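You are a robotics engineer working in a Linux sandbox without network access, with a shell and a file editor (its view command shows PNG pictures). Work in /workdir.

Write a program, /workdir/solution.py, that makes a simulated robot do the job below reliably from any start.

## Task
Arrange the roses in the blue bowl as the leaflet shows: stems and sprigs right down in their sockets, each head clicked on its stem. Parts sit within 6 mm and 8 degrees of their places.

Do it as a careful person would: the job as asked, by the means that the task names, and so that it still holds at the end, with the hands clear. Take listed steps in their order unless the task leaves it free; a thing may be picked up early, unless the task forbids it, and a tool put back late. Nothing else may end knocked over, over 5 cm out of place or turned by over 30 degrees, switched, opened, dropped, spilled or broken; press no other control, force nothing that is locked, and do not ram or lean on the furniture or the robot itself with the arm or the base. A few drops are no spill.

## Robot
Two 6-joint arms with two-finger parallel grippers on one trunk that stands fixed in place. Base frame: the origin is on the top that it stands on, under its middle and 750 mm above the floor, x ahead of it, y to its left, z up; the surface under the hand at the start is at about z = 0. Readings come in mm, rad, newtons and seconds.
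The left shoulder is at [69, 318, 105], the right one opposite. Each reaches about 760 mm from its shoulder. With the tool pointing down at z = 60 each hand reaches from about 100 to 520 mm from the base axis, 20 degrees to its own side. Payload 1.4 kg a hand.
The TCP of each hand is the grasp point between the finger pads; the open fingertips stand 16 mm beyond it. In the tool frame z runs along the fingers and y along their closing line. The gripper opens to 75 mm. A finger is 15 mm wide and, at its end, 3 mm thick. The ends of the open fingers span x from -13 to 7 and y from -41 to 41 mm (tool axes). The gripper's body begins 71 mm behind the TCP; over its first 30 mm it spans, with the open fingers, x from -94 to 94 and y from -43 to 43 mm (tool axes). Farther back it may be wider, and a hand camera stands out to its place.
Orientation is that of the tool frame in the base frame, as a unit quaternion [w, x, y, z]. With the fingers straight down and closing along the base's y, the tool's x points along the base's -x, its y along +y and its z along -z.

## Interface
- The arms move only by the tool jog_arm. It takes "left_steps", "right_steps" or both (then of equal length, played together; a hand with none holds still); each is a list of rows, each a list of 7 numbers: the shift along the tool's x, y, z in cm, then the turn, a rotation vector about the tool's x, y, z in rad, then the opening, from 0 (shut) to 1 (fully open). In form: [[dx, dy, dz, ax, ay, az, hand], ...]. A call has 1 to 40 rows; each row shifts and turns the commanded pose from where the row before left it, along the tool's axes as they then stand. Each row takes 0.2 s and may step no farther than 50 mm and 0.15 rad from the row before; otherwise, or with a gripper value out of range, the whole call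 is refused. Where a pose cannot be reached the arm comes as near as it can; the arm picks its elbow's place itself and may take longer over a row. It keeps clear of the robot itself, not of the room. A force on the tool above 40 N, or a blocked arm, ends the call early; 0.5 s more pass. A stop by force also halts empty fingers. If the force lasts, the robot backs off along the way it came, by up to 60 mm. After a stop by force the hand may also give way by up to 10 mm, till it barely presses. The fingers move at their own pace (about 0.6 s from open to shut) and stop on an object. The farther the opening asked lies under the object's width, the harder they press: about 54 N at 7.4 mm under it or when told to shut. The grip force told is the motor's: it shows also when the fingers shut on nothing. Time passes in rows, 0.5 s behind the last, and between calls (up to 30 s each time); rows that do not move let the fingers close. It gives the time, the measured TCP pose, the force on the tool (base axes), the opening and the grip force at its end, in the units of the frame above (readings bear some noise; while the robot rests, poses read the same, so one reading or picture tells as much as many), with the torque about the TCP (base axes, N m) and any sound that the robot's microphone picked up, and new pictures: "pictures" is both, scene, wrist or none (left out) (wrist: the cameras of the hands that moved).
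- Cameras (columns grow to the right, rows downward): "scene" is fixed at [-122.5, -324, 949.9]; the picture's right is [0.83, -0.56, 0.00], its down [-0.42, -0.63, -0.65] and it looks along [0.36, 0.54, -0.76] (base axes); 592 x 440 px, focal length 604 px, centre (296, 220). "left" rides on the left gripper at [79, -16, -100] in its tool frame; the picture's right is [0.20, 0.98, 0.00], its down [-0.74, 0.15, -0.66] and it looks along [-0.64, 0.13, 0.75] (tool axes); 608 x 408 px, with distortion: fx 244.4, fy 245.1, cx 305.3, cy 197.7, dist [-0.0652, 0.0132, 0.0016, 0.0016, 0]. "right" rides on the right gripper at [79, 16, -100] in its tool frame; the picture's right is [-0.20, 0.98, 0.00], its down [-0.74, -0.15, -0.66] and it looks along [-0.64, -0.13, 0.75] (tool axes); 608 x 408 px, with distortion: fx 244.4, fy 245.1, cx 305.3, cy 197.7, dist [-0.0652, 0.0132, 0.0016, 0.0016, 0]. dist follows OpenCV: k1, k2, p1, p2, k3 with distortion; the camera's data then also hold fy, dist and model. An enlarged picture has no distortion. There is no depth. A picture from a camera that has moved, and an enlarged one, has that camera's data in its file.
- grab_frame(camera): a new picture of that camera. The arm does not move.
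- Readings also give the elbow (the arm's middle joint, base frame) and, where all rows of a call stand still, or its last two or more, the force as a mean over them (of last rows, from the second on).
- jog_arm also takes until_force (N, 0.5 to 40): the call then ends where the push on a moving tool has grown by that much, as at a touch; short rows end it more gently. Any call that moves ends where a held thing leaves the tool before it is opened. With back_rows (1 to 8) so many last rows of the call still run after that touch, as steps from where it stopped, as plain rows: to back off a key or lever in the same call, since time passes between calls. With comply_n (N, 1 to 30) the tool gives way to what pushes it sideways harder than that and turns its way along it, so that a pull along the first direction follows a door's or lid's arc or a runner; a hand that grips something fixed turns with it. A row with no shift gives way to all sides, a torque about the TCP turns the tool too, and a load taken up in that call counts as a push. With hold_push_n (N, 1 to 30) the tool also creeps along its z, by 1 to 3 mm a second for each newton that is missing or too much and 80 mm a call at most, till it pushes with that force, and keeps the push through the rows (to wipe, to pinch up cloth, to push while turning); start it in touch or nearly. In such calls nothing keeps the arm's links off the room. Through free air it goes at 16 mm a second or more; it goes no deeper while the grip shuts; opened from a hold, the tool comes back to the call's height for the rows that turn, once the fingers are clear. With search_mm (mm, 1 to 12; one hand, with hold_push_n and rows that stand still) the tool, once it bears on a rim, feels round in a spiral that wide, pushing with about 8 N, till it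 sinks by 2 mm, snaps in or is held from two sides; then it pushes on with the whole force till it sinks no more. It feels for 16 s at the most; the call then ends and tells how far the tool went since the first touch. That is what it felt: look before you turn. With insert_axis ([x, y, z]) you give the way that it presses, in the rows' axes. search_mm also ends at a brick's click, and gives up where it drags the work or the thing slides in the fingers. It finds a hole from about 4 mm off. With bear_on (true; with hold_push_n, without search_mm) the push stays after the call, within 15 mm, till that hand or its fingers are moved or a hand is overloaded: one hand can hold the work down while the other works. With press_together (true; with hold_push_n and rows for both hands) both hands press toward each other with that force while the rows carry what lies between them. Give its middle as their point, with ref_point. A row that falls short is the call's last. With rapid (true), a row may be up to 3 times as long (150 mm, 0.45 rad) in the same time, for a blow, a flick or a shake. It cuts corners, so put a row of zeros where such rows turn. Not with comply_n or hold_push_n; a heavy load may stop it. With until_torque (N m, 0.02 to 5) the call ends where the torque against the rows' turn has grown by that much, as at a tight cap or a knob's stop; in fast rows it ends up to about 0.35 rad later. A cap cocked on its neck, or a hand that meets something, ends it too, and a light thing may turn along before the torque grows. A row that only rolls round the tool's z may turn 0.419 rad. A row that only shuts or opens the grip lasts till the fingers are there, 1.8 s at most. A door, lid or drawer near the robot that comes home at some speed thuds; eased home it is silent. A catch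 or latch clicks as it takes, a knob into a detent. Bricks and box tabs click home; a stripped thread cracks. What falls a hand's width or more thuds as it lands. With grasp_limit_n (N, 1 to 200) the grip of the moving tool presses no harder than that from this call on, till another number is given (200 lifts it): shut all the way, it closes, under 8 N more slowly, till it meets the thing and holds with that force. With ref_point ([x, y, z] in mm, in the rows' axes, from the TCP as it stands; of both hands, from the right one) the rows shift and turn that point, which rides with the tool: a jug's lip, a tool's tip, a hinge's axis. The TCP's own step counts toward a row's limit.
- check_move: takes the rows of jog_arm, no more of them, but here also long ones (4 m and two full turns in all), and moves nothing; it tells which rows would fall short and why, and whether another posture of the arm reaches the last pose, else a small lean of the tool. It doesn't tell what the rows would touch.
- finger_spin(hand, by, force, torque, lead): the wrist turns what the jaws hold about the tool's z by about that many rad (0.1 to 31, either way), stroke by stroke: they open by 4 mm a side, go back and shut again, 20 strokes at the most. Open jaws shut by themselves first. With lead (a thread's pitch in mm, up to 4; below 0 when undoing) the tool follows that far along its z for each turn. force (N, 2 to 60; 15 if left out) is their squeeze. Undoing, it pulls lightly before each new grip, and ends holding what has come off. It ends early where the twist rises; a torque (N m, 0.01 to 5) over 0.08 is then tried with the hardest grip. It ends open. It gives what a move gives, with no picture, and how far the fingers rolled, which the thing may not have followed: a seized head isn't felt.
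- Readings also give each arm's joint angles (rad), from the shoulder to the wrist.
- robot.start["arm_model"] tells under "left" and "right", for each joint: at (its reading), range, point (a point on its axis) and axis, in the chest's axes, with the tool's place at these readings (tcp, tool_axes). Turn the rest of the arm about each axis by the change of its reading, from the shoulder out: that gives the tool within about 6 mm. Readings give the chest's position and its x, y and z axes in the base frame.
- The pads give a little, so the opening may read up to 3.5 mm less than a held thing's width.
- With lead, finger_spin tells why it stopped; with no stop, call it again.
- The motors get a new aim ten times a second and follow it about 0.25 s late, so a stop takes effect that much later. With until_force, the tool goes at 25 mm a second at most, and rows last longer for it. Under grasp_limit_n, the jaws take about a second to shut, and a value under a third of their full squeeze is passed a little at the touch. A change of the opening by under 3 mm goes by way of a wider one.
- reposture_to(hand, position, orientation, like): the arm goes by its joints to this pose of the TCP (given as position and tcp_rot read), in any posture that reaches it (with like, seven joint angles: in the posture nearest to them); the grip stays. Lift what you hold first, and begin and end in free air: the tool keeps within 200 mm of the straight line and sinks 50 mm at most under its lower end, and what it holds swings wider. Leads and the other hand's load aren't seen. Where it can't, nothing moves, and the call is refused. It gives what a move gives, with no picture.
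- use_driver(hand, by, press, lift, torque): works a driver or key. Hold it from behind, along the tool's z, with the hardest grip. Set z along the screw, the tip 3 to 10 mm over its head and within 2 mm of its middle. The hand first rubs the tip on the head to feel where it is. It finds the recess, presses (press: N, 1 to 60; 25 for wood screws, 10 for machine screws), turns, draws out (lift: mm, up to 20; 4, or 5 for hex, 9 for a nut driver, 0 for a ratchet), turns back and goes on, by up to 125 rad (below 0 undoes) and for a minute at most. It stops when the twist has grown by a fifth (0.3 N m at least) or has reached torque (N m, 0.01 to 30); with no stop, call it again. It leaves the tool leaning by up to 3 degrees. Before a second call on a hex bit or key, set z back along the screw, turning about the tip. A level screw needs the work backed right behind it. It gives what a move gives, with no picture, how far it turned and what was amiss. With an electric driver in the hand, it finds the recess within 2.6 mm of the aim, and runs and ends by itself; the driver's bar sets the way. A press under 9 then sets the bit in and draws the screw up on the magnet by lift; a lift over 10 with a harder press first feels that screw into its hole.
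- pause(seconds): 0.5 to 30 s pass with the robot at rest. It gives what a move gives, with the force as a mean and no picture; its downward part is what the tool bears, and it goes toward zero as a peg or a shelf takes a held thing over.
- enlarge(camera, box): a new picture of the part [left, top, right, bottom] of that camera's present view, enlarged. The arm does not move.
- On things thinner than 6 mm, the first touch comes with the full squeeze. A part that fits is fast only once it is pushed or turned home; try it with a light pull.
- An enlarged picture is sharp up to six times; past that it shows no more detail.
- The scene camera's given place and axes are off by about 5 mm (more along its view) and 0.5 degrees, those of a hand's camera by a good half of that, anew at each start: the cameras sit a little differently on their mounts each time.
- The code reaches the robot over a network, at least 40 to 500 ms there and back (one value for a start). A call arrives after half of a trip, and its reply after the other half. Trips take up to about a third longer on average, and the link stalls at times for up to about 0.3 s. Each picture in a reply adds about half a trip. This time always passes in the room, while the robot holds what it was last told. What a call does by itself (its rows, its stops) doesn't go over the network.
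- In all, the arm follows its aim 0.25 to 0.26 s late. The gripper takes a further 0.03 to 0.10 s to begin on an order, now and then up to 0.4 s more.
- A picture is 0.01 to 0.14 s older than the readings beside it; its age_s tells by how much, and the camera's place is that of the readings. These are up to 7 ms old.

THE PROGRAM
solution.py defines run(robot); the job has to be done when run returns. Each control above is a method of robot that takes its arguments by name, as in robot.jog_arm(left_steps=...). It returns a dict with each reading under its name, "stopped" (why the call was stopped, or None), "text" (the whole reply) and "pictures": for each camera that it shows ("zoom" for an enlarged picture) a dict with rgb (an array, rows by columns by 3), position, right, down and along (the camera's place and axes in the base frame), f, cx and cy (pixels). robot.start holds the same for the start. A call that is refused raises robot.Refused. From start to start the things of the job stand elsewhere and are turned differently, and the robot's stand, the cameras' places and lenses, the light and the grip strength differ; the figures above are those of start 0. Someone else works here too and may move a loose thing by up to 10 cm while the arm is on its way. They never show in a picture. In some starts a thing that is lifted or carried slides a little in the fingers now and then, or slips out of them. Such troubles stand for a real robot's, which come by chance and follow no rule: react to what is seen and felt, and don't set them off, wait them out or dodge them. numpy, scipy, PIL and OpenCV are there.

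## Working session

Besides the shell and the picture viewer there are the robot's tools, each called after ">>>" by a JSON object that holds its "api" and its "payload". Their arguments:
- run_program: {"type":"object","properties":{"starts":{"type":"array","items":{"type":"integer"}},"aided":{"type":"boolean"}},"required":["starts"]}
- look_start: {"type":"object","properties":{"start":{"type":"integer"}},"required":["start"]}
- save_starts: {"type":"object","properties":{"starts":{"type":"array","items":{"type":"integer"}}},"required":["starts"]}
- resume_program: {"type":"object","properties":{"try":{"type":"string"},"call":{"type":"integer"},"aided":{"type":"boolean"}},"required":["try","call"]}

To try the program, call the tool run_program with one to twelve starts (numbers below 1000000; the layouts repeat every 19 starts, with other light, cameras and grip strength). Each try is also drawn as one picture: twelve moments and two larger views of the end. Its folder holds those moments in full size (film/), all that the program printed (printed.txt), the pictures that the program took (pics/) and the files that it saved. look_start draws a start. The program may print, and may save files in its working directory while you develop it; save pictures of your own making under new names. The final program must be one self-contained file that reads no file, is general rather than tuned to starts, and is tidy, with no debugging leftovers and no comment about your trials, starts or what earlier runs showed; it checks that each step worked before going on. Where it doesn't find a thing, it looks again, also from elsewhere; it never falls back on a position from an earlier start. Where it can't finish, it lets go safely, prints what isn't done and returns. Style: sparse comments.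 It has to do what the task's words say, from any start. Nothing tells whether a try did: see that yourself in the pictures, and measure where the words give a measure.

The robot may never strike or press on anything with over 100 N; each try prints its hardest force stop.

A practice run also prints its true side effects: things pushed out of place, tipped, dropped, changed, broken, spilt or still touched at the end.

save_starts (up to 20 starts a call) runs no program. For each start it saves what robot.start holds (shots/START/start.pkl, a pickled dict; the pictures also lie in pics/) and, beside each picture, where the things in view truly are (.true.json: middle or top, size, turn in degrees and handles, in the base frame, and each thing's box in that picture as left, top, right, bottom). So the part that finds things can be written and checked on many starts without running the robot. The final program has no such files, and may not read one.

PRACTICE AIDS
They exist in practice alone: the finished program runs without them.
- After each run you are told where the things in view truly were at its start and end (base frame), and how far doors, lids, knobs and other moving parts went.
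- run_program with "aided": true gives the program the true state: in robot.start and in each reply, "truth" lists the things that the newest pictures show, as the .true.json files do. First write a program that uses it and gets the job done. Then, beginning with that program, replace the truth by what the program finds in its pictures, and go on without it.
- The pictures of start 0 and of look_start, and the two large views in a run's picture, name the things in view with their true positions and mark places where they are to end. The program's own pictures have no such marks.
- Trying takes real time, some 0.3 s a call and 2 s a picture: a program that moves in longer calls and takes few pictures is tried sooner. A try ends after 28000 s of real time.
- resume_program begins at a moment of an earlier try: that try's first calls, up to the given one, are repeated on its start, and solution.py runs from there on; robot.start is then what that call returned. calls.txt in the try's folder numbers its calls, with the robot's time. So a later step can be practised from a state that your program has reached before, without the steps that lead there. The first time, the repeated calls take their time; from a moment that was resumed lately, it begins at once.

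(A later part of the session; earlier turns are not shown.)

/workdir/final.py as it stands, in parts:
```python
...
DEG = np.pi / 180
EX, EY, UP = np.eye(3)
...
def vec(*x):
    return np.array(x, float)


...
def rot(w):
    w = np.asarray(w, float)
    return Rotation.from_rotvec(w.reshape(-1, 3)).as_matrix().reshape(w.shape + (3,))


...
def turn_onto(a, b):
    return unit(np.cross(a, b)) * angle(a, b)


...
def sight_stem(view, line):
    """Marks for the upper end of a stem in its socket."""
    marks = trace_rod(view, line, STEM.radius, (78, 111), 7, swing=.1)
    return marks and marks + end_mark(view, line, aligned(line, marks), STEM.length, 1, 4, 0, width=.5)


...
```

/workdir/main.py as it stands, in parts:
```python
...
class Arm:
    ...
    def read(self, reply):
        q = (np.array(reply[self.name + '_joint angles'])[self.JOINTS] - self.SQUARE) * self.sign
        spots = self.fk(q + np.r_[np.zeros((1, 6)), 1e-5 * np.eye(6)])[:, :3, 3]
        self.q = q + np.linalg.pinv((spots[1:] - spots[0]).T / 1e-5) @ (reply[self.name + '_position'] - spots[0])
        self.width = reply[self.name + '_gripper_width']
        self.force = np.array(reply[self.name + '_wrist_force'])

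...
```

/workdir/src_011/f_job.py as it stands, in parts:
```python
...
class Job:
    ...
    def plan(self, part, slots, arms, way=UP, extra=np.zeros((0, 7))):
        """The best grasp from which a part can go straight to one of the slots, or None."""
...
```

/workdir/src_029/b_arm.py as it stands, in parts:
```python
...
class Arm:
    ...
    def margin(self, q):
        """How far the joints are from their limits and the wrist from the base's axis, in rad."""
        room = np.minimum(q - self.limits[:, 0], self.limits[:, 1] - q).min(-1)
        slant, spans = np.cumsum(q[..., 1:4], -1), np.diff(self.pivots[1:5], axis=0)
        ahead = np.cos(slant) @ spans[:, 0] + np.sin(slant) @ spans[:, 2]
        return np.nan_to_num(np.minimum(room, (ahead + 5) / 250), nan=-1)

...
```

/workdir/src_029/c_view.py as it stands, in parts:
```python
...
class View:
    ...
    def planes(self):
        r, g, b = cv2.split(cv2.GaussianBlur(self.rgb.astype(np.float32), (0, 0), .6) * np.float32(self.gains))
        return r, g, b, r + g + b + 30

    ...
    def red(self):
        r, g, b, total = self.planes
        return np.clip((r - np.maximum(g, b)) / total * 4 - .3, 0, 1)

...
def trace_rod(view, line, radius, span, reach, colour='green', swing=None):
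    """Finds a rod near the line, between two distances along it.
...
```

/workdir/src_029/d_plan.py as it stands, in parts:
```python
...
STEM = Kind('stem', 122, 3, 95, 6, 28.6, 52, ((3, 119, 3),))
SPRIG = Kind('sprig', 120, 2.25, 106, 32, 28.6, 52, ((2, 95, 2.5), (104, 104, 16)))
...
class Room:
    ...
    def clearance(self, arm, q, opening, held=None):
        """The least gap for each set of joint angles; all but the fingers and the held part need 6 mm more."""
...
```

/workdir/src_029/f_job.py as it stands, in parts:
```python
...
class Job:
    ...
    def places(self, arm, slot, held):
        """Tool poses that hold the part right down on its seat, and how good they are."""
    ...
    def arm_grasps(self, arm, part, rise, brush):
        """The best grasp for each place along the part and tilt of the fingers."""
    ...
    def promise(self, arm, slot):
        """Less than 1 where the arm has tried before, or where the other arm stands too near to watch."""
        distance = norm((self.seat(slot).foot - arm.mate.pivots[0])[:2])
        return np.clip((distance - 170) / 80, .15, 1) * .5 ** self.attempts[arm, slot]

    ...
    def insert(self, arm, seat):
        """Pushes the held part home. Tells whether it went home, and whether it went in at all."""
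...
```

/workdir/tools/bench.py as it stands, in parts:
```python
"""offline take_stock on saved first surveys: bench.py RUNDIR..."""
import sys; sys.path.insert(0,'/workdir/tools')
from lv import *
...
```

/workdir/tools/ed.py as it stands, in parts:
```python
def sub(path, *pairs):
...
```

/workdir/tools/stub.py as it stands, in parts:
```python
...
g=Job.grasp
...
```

```bash
cd /workdir; cat src/e_find.py
```

```text
# ---------------------------------------------------------------- finding parts

PETALS = np.array([(12, 6), (17, 13), (26, 24), (33, 21), (38, 16), (43, 9)], float)
HEAD_COLOURS = {RED: 'crimson', WHITE: 'pale'}
BLOOM_START = 88.5  # where a sprig grows 12 mm wide
RESTING = {STEM: 0., SPRIG: .13}  # the rise of a lying rod's axis
HEAD_RESTS = {1.: 28, .53: 20, -.27: 22, -1.: 16}  # the ways in which a head rests: the rise of its axis, the height of its bloom


def best_line(score, line, pivot, spread, tilt):
    """The line near this one with the highest score(points at the pivot, axes), by a random search that narrows."""
    random = np.random.default_rng(0)
    middles, axes = line.at(pivot)[None], line.axis[None]
    for width in .65 ** np.arange(7):
        parents = random.integers(len(middles), size=300)
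        middles = np.r_[middles, middles[parents] + random.normal(0, width, (300, 3)) * spread]
        axes = np.r_[axes, unit(axes[parents] + random.normal(0, width, (300, 3)) * tilt)]
        scores = score(middles, axes)
        keep = np.argsort(-scores)[:20]
        middles, axes = middles[keep], axes[keep]
    return scores.max(), Line(middles[0] - pivot * axes[0], axes[0])


def match_head(views, part, spread, tilt):
    """The line near the part's on which a head's outline and neck best match the views, with a score up to 1."""
    s, r = PETALS.T - [[part.kind.grip], [0]]
    sights = [unit(part.spot - view.eye) for view in views]
    rings = [heading(np.arange(20) * np.pi / 10)[:, :2] @ normals(sight) for sight in sights]
    seen = [view.sees(part.spot + 23 * ring) for view, ring in zip(views, rings)]

    def score(middles, axes):
        total = np.zeros(len(axes))
        for view, sight, ring, shown in zip(views, sights, rings, seen):
            if shown.sum() > 4:
                out, image = ring[shown], getattr(view, HEAD_COLOURS[part.kind])
                a = (axes @ out.T)[..., None]
                k = np.argmax(s * a + r * np.sqrt(1 - a * a), -1)[..., None]
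                rim = middles[:, None] + s[k] * axes[:, None] + r[k] * unit(out - a * axes[:, None])
                total += sum(-np.sign(d) * view.sample(image, view.pixel(rim + d * out)).sum(1) for d in (-4.5, -1.5, 1.5, 4.5)) / 2
                bare = np.clip((axes @ sight + .6) * 5, 0, 1) * shown.mean()
                total += 4 * bare * (view.sample(view.green, view.pixel(middles - (part.kind.grip - 6) * axes)) - .25)
        return total / max(np.sum(seen), 12) - .4 * abs(axes[:, 2] - part.line.axis[2])

    return best_line(score, part.line, part.kind.grip, spread, tilt)


def resting_head(views, kind, spot, floor):
    """The best match near a spot for a head that rests on the floor in any way, and its score."""
    tries = []
    for rise, height in HEAD_RESTS.items():
        axis = vec(np.sqrt(1 - rise ** 2), 0, rise)
        part = Part(kind, Line(np.r_[spot[:2], floor + height] - kind.grip * axis, axis))
        score, line = match_head(views, part, vec(5, 5, 1), 1.5 * (abs(rise) < 1))
        tries.append((score - .07 * (rise < 1), Part(kind, line)))
    LOG('head', kind.name, spot, np.array([t[0] for t in tries]))  #dev
    return max(tries, key=lambda t: t[0])


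class Survey:
    """Views that vote on what is at a point. Pixels that a known thing explains do not count."""

    def __init__(self, views, solids, known, table):
        self.views, self.solids, self.table = views, solids, table
        low, high = (20, table.centre[1] - 340, 2), (table.centre[0] + 220, table.centre[1] + 270, 140)
        self.ranges = [view.open_range(np.concatenate([view.screens, solids])) for view in views]
        self.grid = np.stack(np.meshgrid(*(np.arange(a, b, 3, np.float32) for a, b in zip(low, high)), indexing='ij'), -1)
        self.plane = self.grid[:, :, 0] * [1, 1, 0]
        self.explain(known)

    def explain(self, capsules):
        for view, reach in zip(self.views, self.ranges):
            reach[np.isfinite(view.open_range(widened(capsules, 4)))] = 0

    def poll(self, points, colour):
        flat = np.float32(points).reshape(-1, 3)
        votes, count = np.zeros((2, len(flat)), np.float32)
        for view, reach in zip(self.views, self.ranges):
            c = (flat - np.float32(view.eye)) @ np.float32(view.pose[:3, :3])
            u, v = np.rint(c[:, :2] * (view.f / np.maximum(c[:, 2:], 1)) + np.float32(view.centre)).astype(np.int32).T
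            k = np.flatnonzero((u >= 0) & (v >= 0) & (u < view.size[0]) & (v < view.size[1]))
            k = k[np.einsum('ij,ij->i', c[k], c[k]) < reach[v[k], u[k]] ** 2]
            votes[k] += getattr(view, colour)[v[k], u[k]]
            count[k] += 1
        return (votes / np.maximum(count + .3, 3)).reshape(points.shape[:-1])

    def blobs(self, votes, size, least):
        """The places on the plane where votes stand out in a patch, the strongest first."""
        blobs = cv2.GaussianBlur(votes, (0, 0), size) - .7 * cv2.GaussianBlur(votes, (0, 0), 2.5 * size)
        peaks = (blobs == maximum_filter(blobs, 4 * size - 1)) & (blobs > least)
        peaks &= self.plane[..., 0] < self.table.centre[0] + BOARD[1, 0] + 2
        return self.plane[peaks][np.argsort(-blobs[peaks])]

    def holders(self):
        """Capsules round the wooden tubes and rings on the board."""
        votes = self.poll(self.plane + 14 * UP, 'wood')
        spots = self.blobs(votes * (cv2.GaussianBlur(votes, (0, 0), 5) < .42), 2, .33)
        spots = spots[self.table.on_board(spots, 5)]
        tall = self.poll(spots[:, None] + np.outer([15, 29], UP), 'wood').min(1) > .66
        return np.c_[spots, spots + np.outer(np.where(tall, 25, 8), UP), np.full(len(spots), 10)]

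    def heads(self, kind, most):
        level = self.plane + (self.table.floor(self.plane) + 23)[..., None] * UP
        spots = self.blobs(self.poll(level, HEAD_COLOURS[kind]) ** 2, 4, .07)[:most + 3]
        found = [resting_head(self.views, kind, spot, self.table.floor(spot)) for spot in spots]
        parts = [part for score, part in sorted(found, key=lambda f: -f[0]) if score > (.36 if kind is RED else .28)]
        return [part for part in parts if capsule_gaps(part.spot, self.solids).min() > 5][:most]

    def rods(self, wanted, spare):
        """Stems and sprigs, so many of each. Upright ones are sought first, then those that lie flat, then those that lean."""
        points, found, most = self.grid.reshape(-1, 3), [], sum(wanted.values()) and sum(wanted.values()) + spare
        votes, steps = self.poll(points, 'stalk'), np.arange(-32, 33, 4.)
        alive = np.flatnonzero(votes > .3)
        for directions, top, least in ((UP[None], 140, .37), (heading(np.arange(36) * 5 * DEG), 24, .55), (sphere(700)[:350], 140, .55)):
            untried = points[:, 2] < top
            for _ in range(most + 4):
                seeds = points[alive[votes[alive] * untried[alive] > least]]
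                if len(found) == most or not len(seeds):
                    break
                seeds = seeds[::len(seeds) * len(directions) // 140000 + 1]
                index = (seeds[:, None, None] + directions[:, None] * steps[:, None] - points[0]) / 3
                runs = map_coordinates((votes * untried).reshape(self.grid.shape[:3]), np.moveaxis(index, -1, 0), order=0).mean(2)
                i, j = np.unravel_index(runs.argmax(), runs.shape)
                if runs[i, j] < least:
                    break
                line = Line(seeds[i], directions[j])
                lacking = wanted - Counter(part.kind for part in found)
                score, part = self.rod_along(line, wanted if len(directions) == 1 or not lacking else lacking)
                LOG('rod', runs[i, j], score, part.kind.name, part.line.foot, part.line.axis)  #dev
                twin = any(other.line.gap(part.line.at(vec(35, 85))).max() < 14 and norm(other.spot - part.spot) < 90 for other in found)
                gap = capsule_gaps(part.line.at(50), self.solids).min()
                borne = gap > 0 if len(directions) == 1 else part.bottom < 35 or gap < 60
                if score > least + .05 and borne and not twin:
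                    found.append(part)
                    self.explain(part.capsules())
                    votes[alive] = self.poll(points[alive], 'stalk')
                untried[alive] &= capsule_gaps(points[alive], capsule(*line.at(vec(-70, 70)), 9)[None])[:, 0] > 0
        return found

    def follow(self, line, spread, tilt, steps=np.arange(-35, 36, 5.), weights=1):
        """The line near this one with the most votes at the steps along it."""
        def votes(middles, axes):
            return (self.poll(middles[:, None] + axes[:, None] * (steps - steps.mean())[:, None], 'stalk') * weights).mean(1)

        return best_line(votes, line, steps.mean(), spread, tilt)[1]

    def rod_along(self, line, kinds):
        """The stem or sprig that best matches the votes along a line, with a score up to 1."""
        flat, feet = line.axis[2] == 0, product(np.arange(-130, 131, 2.), (1, -1))
        if line.axis[2] == 1:
            line, feet = self.follow(Line(np.r_[line.foot[:2], BOARD_Z], UP), vec(2, 2, 0), 0, np.arange(30, 101, 5.)), [(0, 1)]
        else:
            line = self.follow(line, 2, vec(.08, .08, .03 if flat else .08))
        t = np.arange(-280, 281, 2.)
        ring = line.at(t)[:, None] + 10 * heading(np.arange(8) * np.pi / 4)[:, :2] @ normals(line.axis)
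        core, skin, bloom = self.poll(line.at(t), 'stalk'), self.poll(ring, 'stalk').mean(1), self.poll(ring, 'bloom').mean(1)
        tries = []
        for foot, way in feet:
            def mean(values, a, b):
                return values[abs((t - foot) * way - (a + b) / 2) <= (b - a) / 2].mean()

            score = mean(core, 24, 84) - mean(skin, 30, 70) + .25 * (mean(core, 2, 20) - mean(core, -20, -4) - mean(core, 126, 142))
            score += min(0, line.at(vec(foot, foot + 120 * way))[:, 2].min() + 3) / 30
            bushy = mean(bloom, 96, 116) - mean(bloom, 30, 70)
            found = Line(line.at(foot), way * line.axis)
            tries += [(score + .3 * mean(core, 102, 120) - .3 * bushy, Part(STEM, found)), (score + .1 + .5 * bushy, Part(SPRIG, found))]
        score, part = max(tries, key=lambda t: t[0] - .3 * (not kinds[t[1].kind]))
        return score, self.laid(part) if flat else part

    def laid(self, part):
        """The rod as it rests on the board or the table."""
        kind, (foot, axis), steps = part.kind, part.line, np.arange(-14, 88, 4.)
        line = Line(np.r_[foot[:2], self.table.floor(part.line.at(50)) + kind.radius], unit(unit(axis * [1, 1, 0]) + RESTING[kind] * UP))
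        return Part(kind, self.follow(line, vec(3, 3, 0), vec(.04, .04, 0), steps, np.sign(steps)))


# ---------------------------------------------------------------- measuring parts

def sight_foot(view, part, reach):
    """Marks for the lower end of a held part."""
    line, radius = part.line, part.kind.radius
    if part.kind in HEADS:
        marks = trace_rod(view, line, radius, (1, 7), reach, swing=.2)
        marks = [(s, side, offset, .3) for s, side, offset, _ in marks]
    else:
        marks = trace_rod(view, line, radius, (5, 60), reach)
    return marks and marks + end_mark(view, line, aligned(line, marks), 0, -1, reach + 2, radius)


def sight_stem(view, line):
    """Marks for the upper end of a stem in its socket."""
    marks = trace_rod(view, line, STEM.radius, (78, 111), 7, swing=.1)
    return marks and marks + end_mark(view, line, aligned(line, marks), STEM.length, 1, 4, 0, width=.5)


def rod_shows(view, line):
    """How green it is, up to 1, where a rod would stand out of its socket; None if the view does not tell."""
    points = line.at(np.linspace(36, 84, 13))
    strip = points[:, None] + np.outer(np.arange(-2.5, 2.6), unit(np.cross(line.axis, view.eye - line.foot)))
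    clear = view.sees(points) & view.plain(strip).all(1)
    if clear.sum() < 5 or abs(unit(view.eye - points[6]) @ line.axis) > .85:
        return None
    return view.sample(np.clip(2 * view.green, view.stalk, 1), view.pixel(strip[clear])).mean(0).max()


def sight_loose(view, part):
    """A loose part's line, corrected by a close view, or None if it is not there."""
    line, kind = part.line, part.kind
    if kind in HEADS:
        score, line = match_head([view], part, vec(5, 5, 0), 0)
        LOG('sight', score, line.foot - part.line.foot)  #dev
        return line if score > .2 and norm(line.foot - part.line.foot) < 14 else None
    reach, swing = (10, .08) if part.upright else (16, .25)
    marks = trace_rod(view, line, kind.radius, (30, 108 if kind is STEM else 80), reach, swing=swing)
    if not marks:
        return None
    line = aligned(line, marks)
    LOG('sight', line.at(kind.grip) - part.spot)  #dev
    if part.upright:
        return Line(line.at(kind.grip) - kind.grip * part.line.axis, part.line.axis)
    ends = [(0, -1, .5), (STEM.length, 1, .5) if kind is STEM else (BLOOM_START, -1, 6)]
    slides = [t - s for s, way, width in ends for t in [rod_end(view, line, s, way, 14, width=width)] if t is not None]
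    LOG('slides', slides)  #dev
    return line.slid(np.mean(slides) if slides and np.ptp(slides) < 9 else 0)


def peg_first(view, line):
    """Whether the line of a stem starts at its thin peg instead of its foot; None if the view does not tell."""
    side, evidence = unit(np.cross(line.axis, view.eye - line.foot)), 0
    for s, way in ((0, -1), (STEM.length, 1)):
        end = rod_end(view, line, s, way, 12, width=.5)
        if end is not None and view.sees(line.at(end - way * vec(0, 6, 19))).all():
            points = line.at(end - way * vec(3, 4.5, 6, 13, 16, 19))[:, None] + np.outer(np.arange(-4.5, 4.6, .25), side)
            tip, shaft = view.sample(view.green, view.pixel(points)).reshape(2, -1).mean(1)
            evidence += way * np.clip(tip / (shaft + .01) - .78, -.25, .25)
            LOG('peg', s, end, tip, shaft, evidence)  #dev
    return bool(evidence > 0) if abs(evidence) > .08 else None
```

```bash
cd /workdir; cat > build.sh <<'E'
#!/bin/sh
cd /workdir; cat src/[a-z]_*.py > main.py; grep -v '#dev$' main.py | sed -E "s/, tag='[a-z]*'//" > final.py
E
./build.sh; wc final.py; grep -n "LOG\|SAVE\|STOCK\|tag\b\|#dev\|open(" final.py; awk 'length>140' final.py | wc -l; awk '{ if (length>m) m=length } END {print m}' final.py; python3 -m pyflakes final.py 2>&1 | head; grep -n "#" final.py | grep -v "# ---" | cut -c1-170; python3 - <<'E'
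import ast,re
s=open('final.py').read(); t=ast.parse(s)
names=[n.name for n in ast.walk(t) if isinstance(n,(ast.FunctionDef,ast.ClassDef))]+[x.id for n in t.body if isinstance(n,ast.Assign) for tt in n.targets for x in ast.walk(tt) if isinstance(x,ast.Name)]
print('unused:',[n for n in names if len(re.findall(r'\b'+n+r'\b',s))<2])
for f in ast.walk(t):
    if isinstance(f,ast.FunctionDef):
        st={x.id for x in ast.walk(f) if isinstance(x,ast.Name) and isinstance(x.ctx,ast.Store)}|{a.arg for a in f.args.args}
        ld={x.id for x in ast.walk(f) if isinstance(x,ast.Name) and isinstance(x.ctx,ast.Load)}
        u=st-ld-{'_','self'}
        if u: print(f.name,u)
E
```

```text
  2011  13286 103994 final.py
6
152
python3.13: No module named pyflakes
164:    # joint zeros, sag of the three pitch joints, shift and turn of the base, shift and turn of the camera
166:    STIFFNESS = vec(80, 80, 80, 10, 10, 10) * 1e3  # N mm / rad
168:    # a finger in slices, in the tool frame: z, least x, greatest x, half its thickness
185:        self.limits[2, 0], self.limits[4] = -1.05, (-1.48, 1.48)  # short of a straight elbow and a locked wrist
828:# spots in a hand camera's picture that its fingers leave free
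832:BOARD = np.array([[-110, -190], [207, 175]])  # its corners, from the bowl's middle
838:        self.kind, self.line, self.doubt = kind, line, doubt  # doubt: of its axis, in rad
1032:BLOOM_START = 88.5  # where a sprig grows 12 mm wide
1033:RESTING = {STEM: 0., SPRIG: .13}  # the rise of a lying rod's axis
1034:HEAD_RESTS = {1.: 28, .53: 20, -.27: 22, -1.: 16}  # the ways in which a head rests: the rise of its axis, the height of its bloom
1265:# where a survey looks, from the bowl (x, y toward the arm's side, z), and from where (turn, elevation)
1726:        self.sure = kind not in HEADS  # a head rolls
unused: []
blue {'g'}
white {'total'}
```

```bash
cd /workdir; awk 'length>138 {print FILENAME": "FNR": "$0}' src/*.py | grep -v '#dev$'
```

```text
src/b_arm.py: 16:     FINGER = ((13, -10, 4, 3), (7, -14, 3, 4), (-1, -21, 2, 5), (-11, -29, 1, 6.5), (-23, -38, -2, 9), (-38, -52, -5, 12), (-57, -85, -7, 14))
src/c_view.py: 102:         return np.clip(cv2.dilate(np.minimum(self.green, valley), np.ones((3, 3), np.uint8)) * 3 - .2 - 20 * np.maximum(teal - .025, 0), 0, 1)
src/d_plan.py: 132:                 free = (self.clearance(arm, path[k:k + 12], opening, arm.held) >= wanted[k:k + 12]) & (arm.margin(path[k:k + 12]) > margin)
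src/d_plan.py: 182:     turns = np.array([rot(UP * roll) @ rot(turn_onto(vec(*spot, 1), UP)) for roll in (-1.5, -1, -.6, -.2, .2, .6, 1, 1.5) for spot in spots])
src/d_plan.py: 189:     a, e, d = (g.ravel() for g in np.meshgrid(np.arange(0, 360, 10) * DEG, vec(-12, -3, 6, 15, 25, 37, 50, 62, 75) * DEG, [170, 230, 290, 350, 410]))
src/f_job.py: 9: SURVEY = (((0, 0, 85), 0, 50), ((0, 0, 85), 35, 40), ((0, 0, 85), -35, 40), ((140, 70, 30), 0, 75), ((140, -70, 30), 0, 65), ((-130, 0, 30), 0, 65))
src/f_job.py: 314:                 plans += [plan._replace(score=plan.score * share) for arm in self.arms for plan in self.arm_grasps(arm, part, rise, brush)]
src/f_job.py: 648:             marks = [sight_stem(v, part.line) if part.kind is STEM else trace_rod(v, part.line, part.kind.radius, (40, 80), 5, swing=.1) for v in views]
src/f_job.py: 690:         scores = [self.places(arm, slot, arm.held.line)[1].max() * self.promise(arm, slot) * (9 if slot == wanted else 1) for slot in slots]
```

```bash
cd /workdir; cat > /tmp/e3.py <<'E'
import sys; sys.path.insert(0,'/workdir/tools')
from ed import sub
sub('src/b_arm.py',"(-11, -29, 1, 6.5), (-23","(-11, -29, 1, 6.5),\n              (-23")
sub('src/c_view.py',"        return np.clip(cv2.dilate(np.minimum(self.green, valley), np.ones((3, 3), np.uint8)) * 3 - .2 - 20 * np.maximum(teal - .025, 0), 0, 1)",
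"        thin = cv2.dilate(np.minimum(self.green, valley), np.ones((3, 3), np.uint8))\n        return np.clip(3 * thin - .2 - 20 * np.maximum(teal - .025, 0), 0, 1)",
"        r, g, b, total = self.planes\n        return np.clip((b - r)","        r, _, b, total = self.planes\n        return np.clip((b - r)",
"        r, g, b, total = self.planes\n        return np.minimum(np.minimum(r, g), b) / 160","        return np.minimum.reduce(self.planes[:3]) / 160")
sub('src/d_plan.py',"                free = (self.clearance(arm, path[k:k + 12], opening, arm.held) >= wanted[k:k + 12]) & (arm.margin(path[k:k + 12]) > margin)",
"                piece = path[k:k + 12]\n                free = (self.clearance(arm, piece, opening, arm.held) >= wanted[k:k + 12]) & (arm.margin(piece) > margin)",
"    turns = np.array([rot(UP * roll) @ rot(turn_onto(vec(*spot, 1), UP)) for roll in (-1.5, -1, -.6, -.2, .2, .6, 1, 1.5) for spot in spots])",
"    rolls = (-1.5, -1, -.6, -.2, .2, .6, 1, 1.5)\n    turns = np.array([rot(UP * roll) @ rot(turn_onto(vec(*spot, 1), UP)) for roll in rolls for spot in spots])",
"    a, e, d = (g.ravel() for g in np.meshgrid(np.arange(0, 360, 10) * DEG, vec(-12, -3, 6, 15, 25, 37, 50, 62, 75) * DEG, [170, 230, 290, 350, 410]))",
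"    turns, elevations = np.arange(0, 360, 10) * DEG, vec(-12, -3, 6, 15, 25, 37, 50, 62, 75) * DEG\n    a, e, d = (g.ravel() for g in np.meshgrid(turns, elevations, [170, 230, 290, 350, 410]))")
sub('src/f_job.py',"-35, 40), ((140, 70","-35, 40),\n          ((140, 70",
"                plans += [plan._replace(score=plan.score * share) for arm in self.arms for plan in self.arm_grasps(arm, part, rise, brush)]",
"                found = [plan for arm in self.arms for plan in self.arm_grasps(arm, part, rise, brush)]\n                plans += [plan._replace(score=plan.score * share) for plan in found]",
"            marks = [sight_stem(v, part.line) if part.kind is STEM else trace_rod(v, part.line, part.kind.radius, (40, 80), 5, swing=.1) for v in views]",
"            marks = [sight_stem(view, part.line) if part.kind is STEM\n                     else trace_rod(view, part.line, SPRIG.radius, (40, 80), 5, swing=.1) for view in views]",
"        scores = [self.places(arm, slot, arm.held.line)[1].max() * self.promise(arm, slot) * (9 if slot == wanted else 1) for slot in slots]",
"        scores = [self.places(arm, s, arm.held.line)[1].max() * self.promise(arm, s) * (9 if s == wanted else 1) for s in slots]")
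E
python3 /tmp/e3.py; ./build.sh; cp sol_dev.py solution.py; /tmp/dr.sh a 3; cp final.py solution.py; python3 -c "import solution"
```

```text
== a 3: 15 seated; [412 552s cpu77; low:  w: 
```

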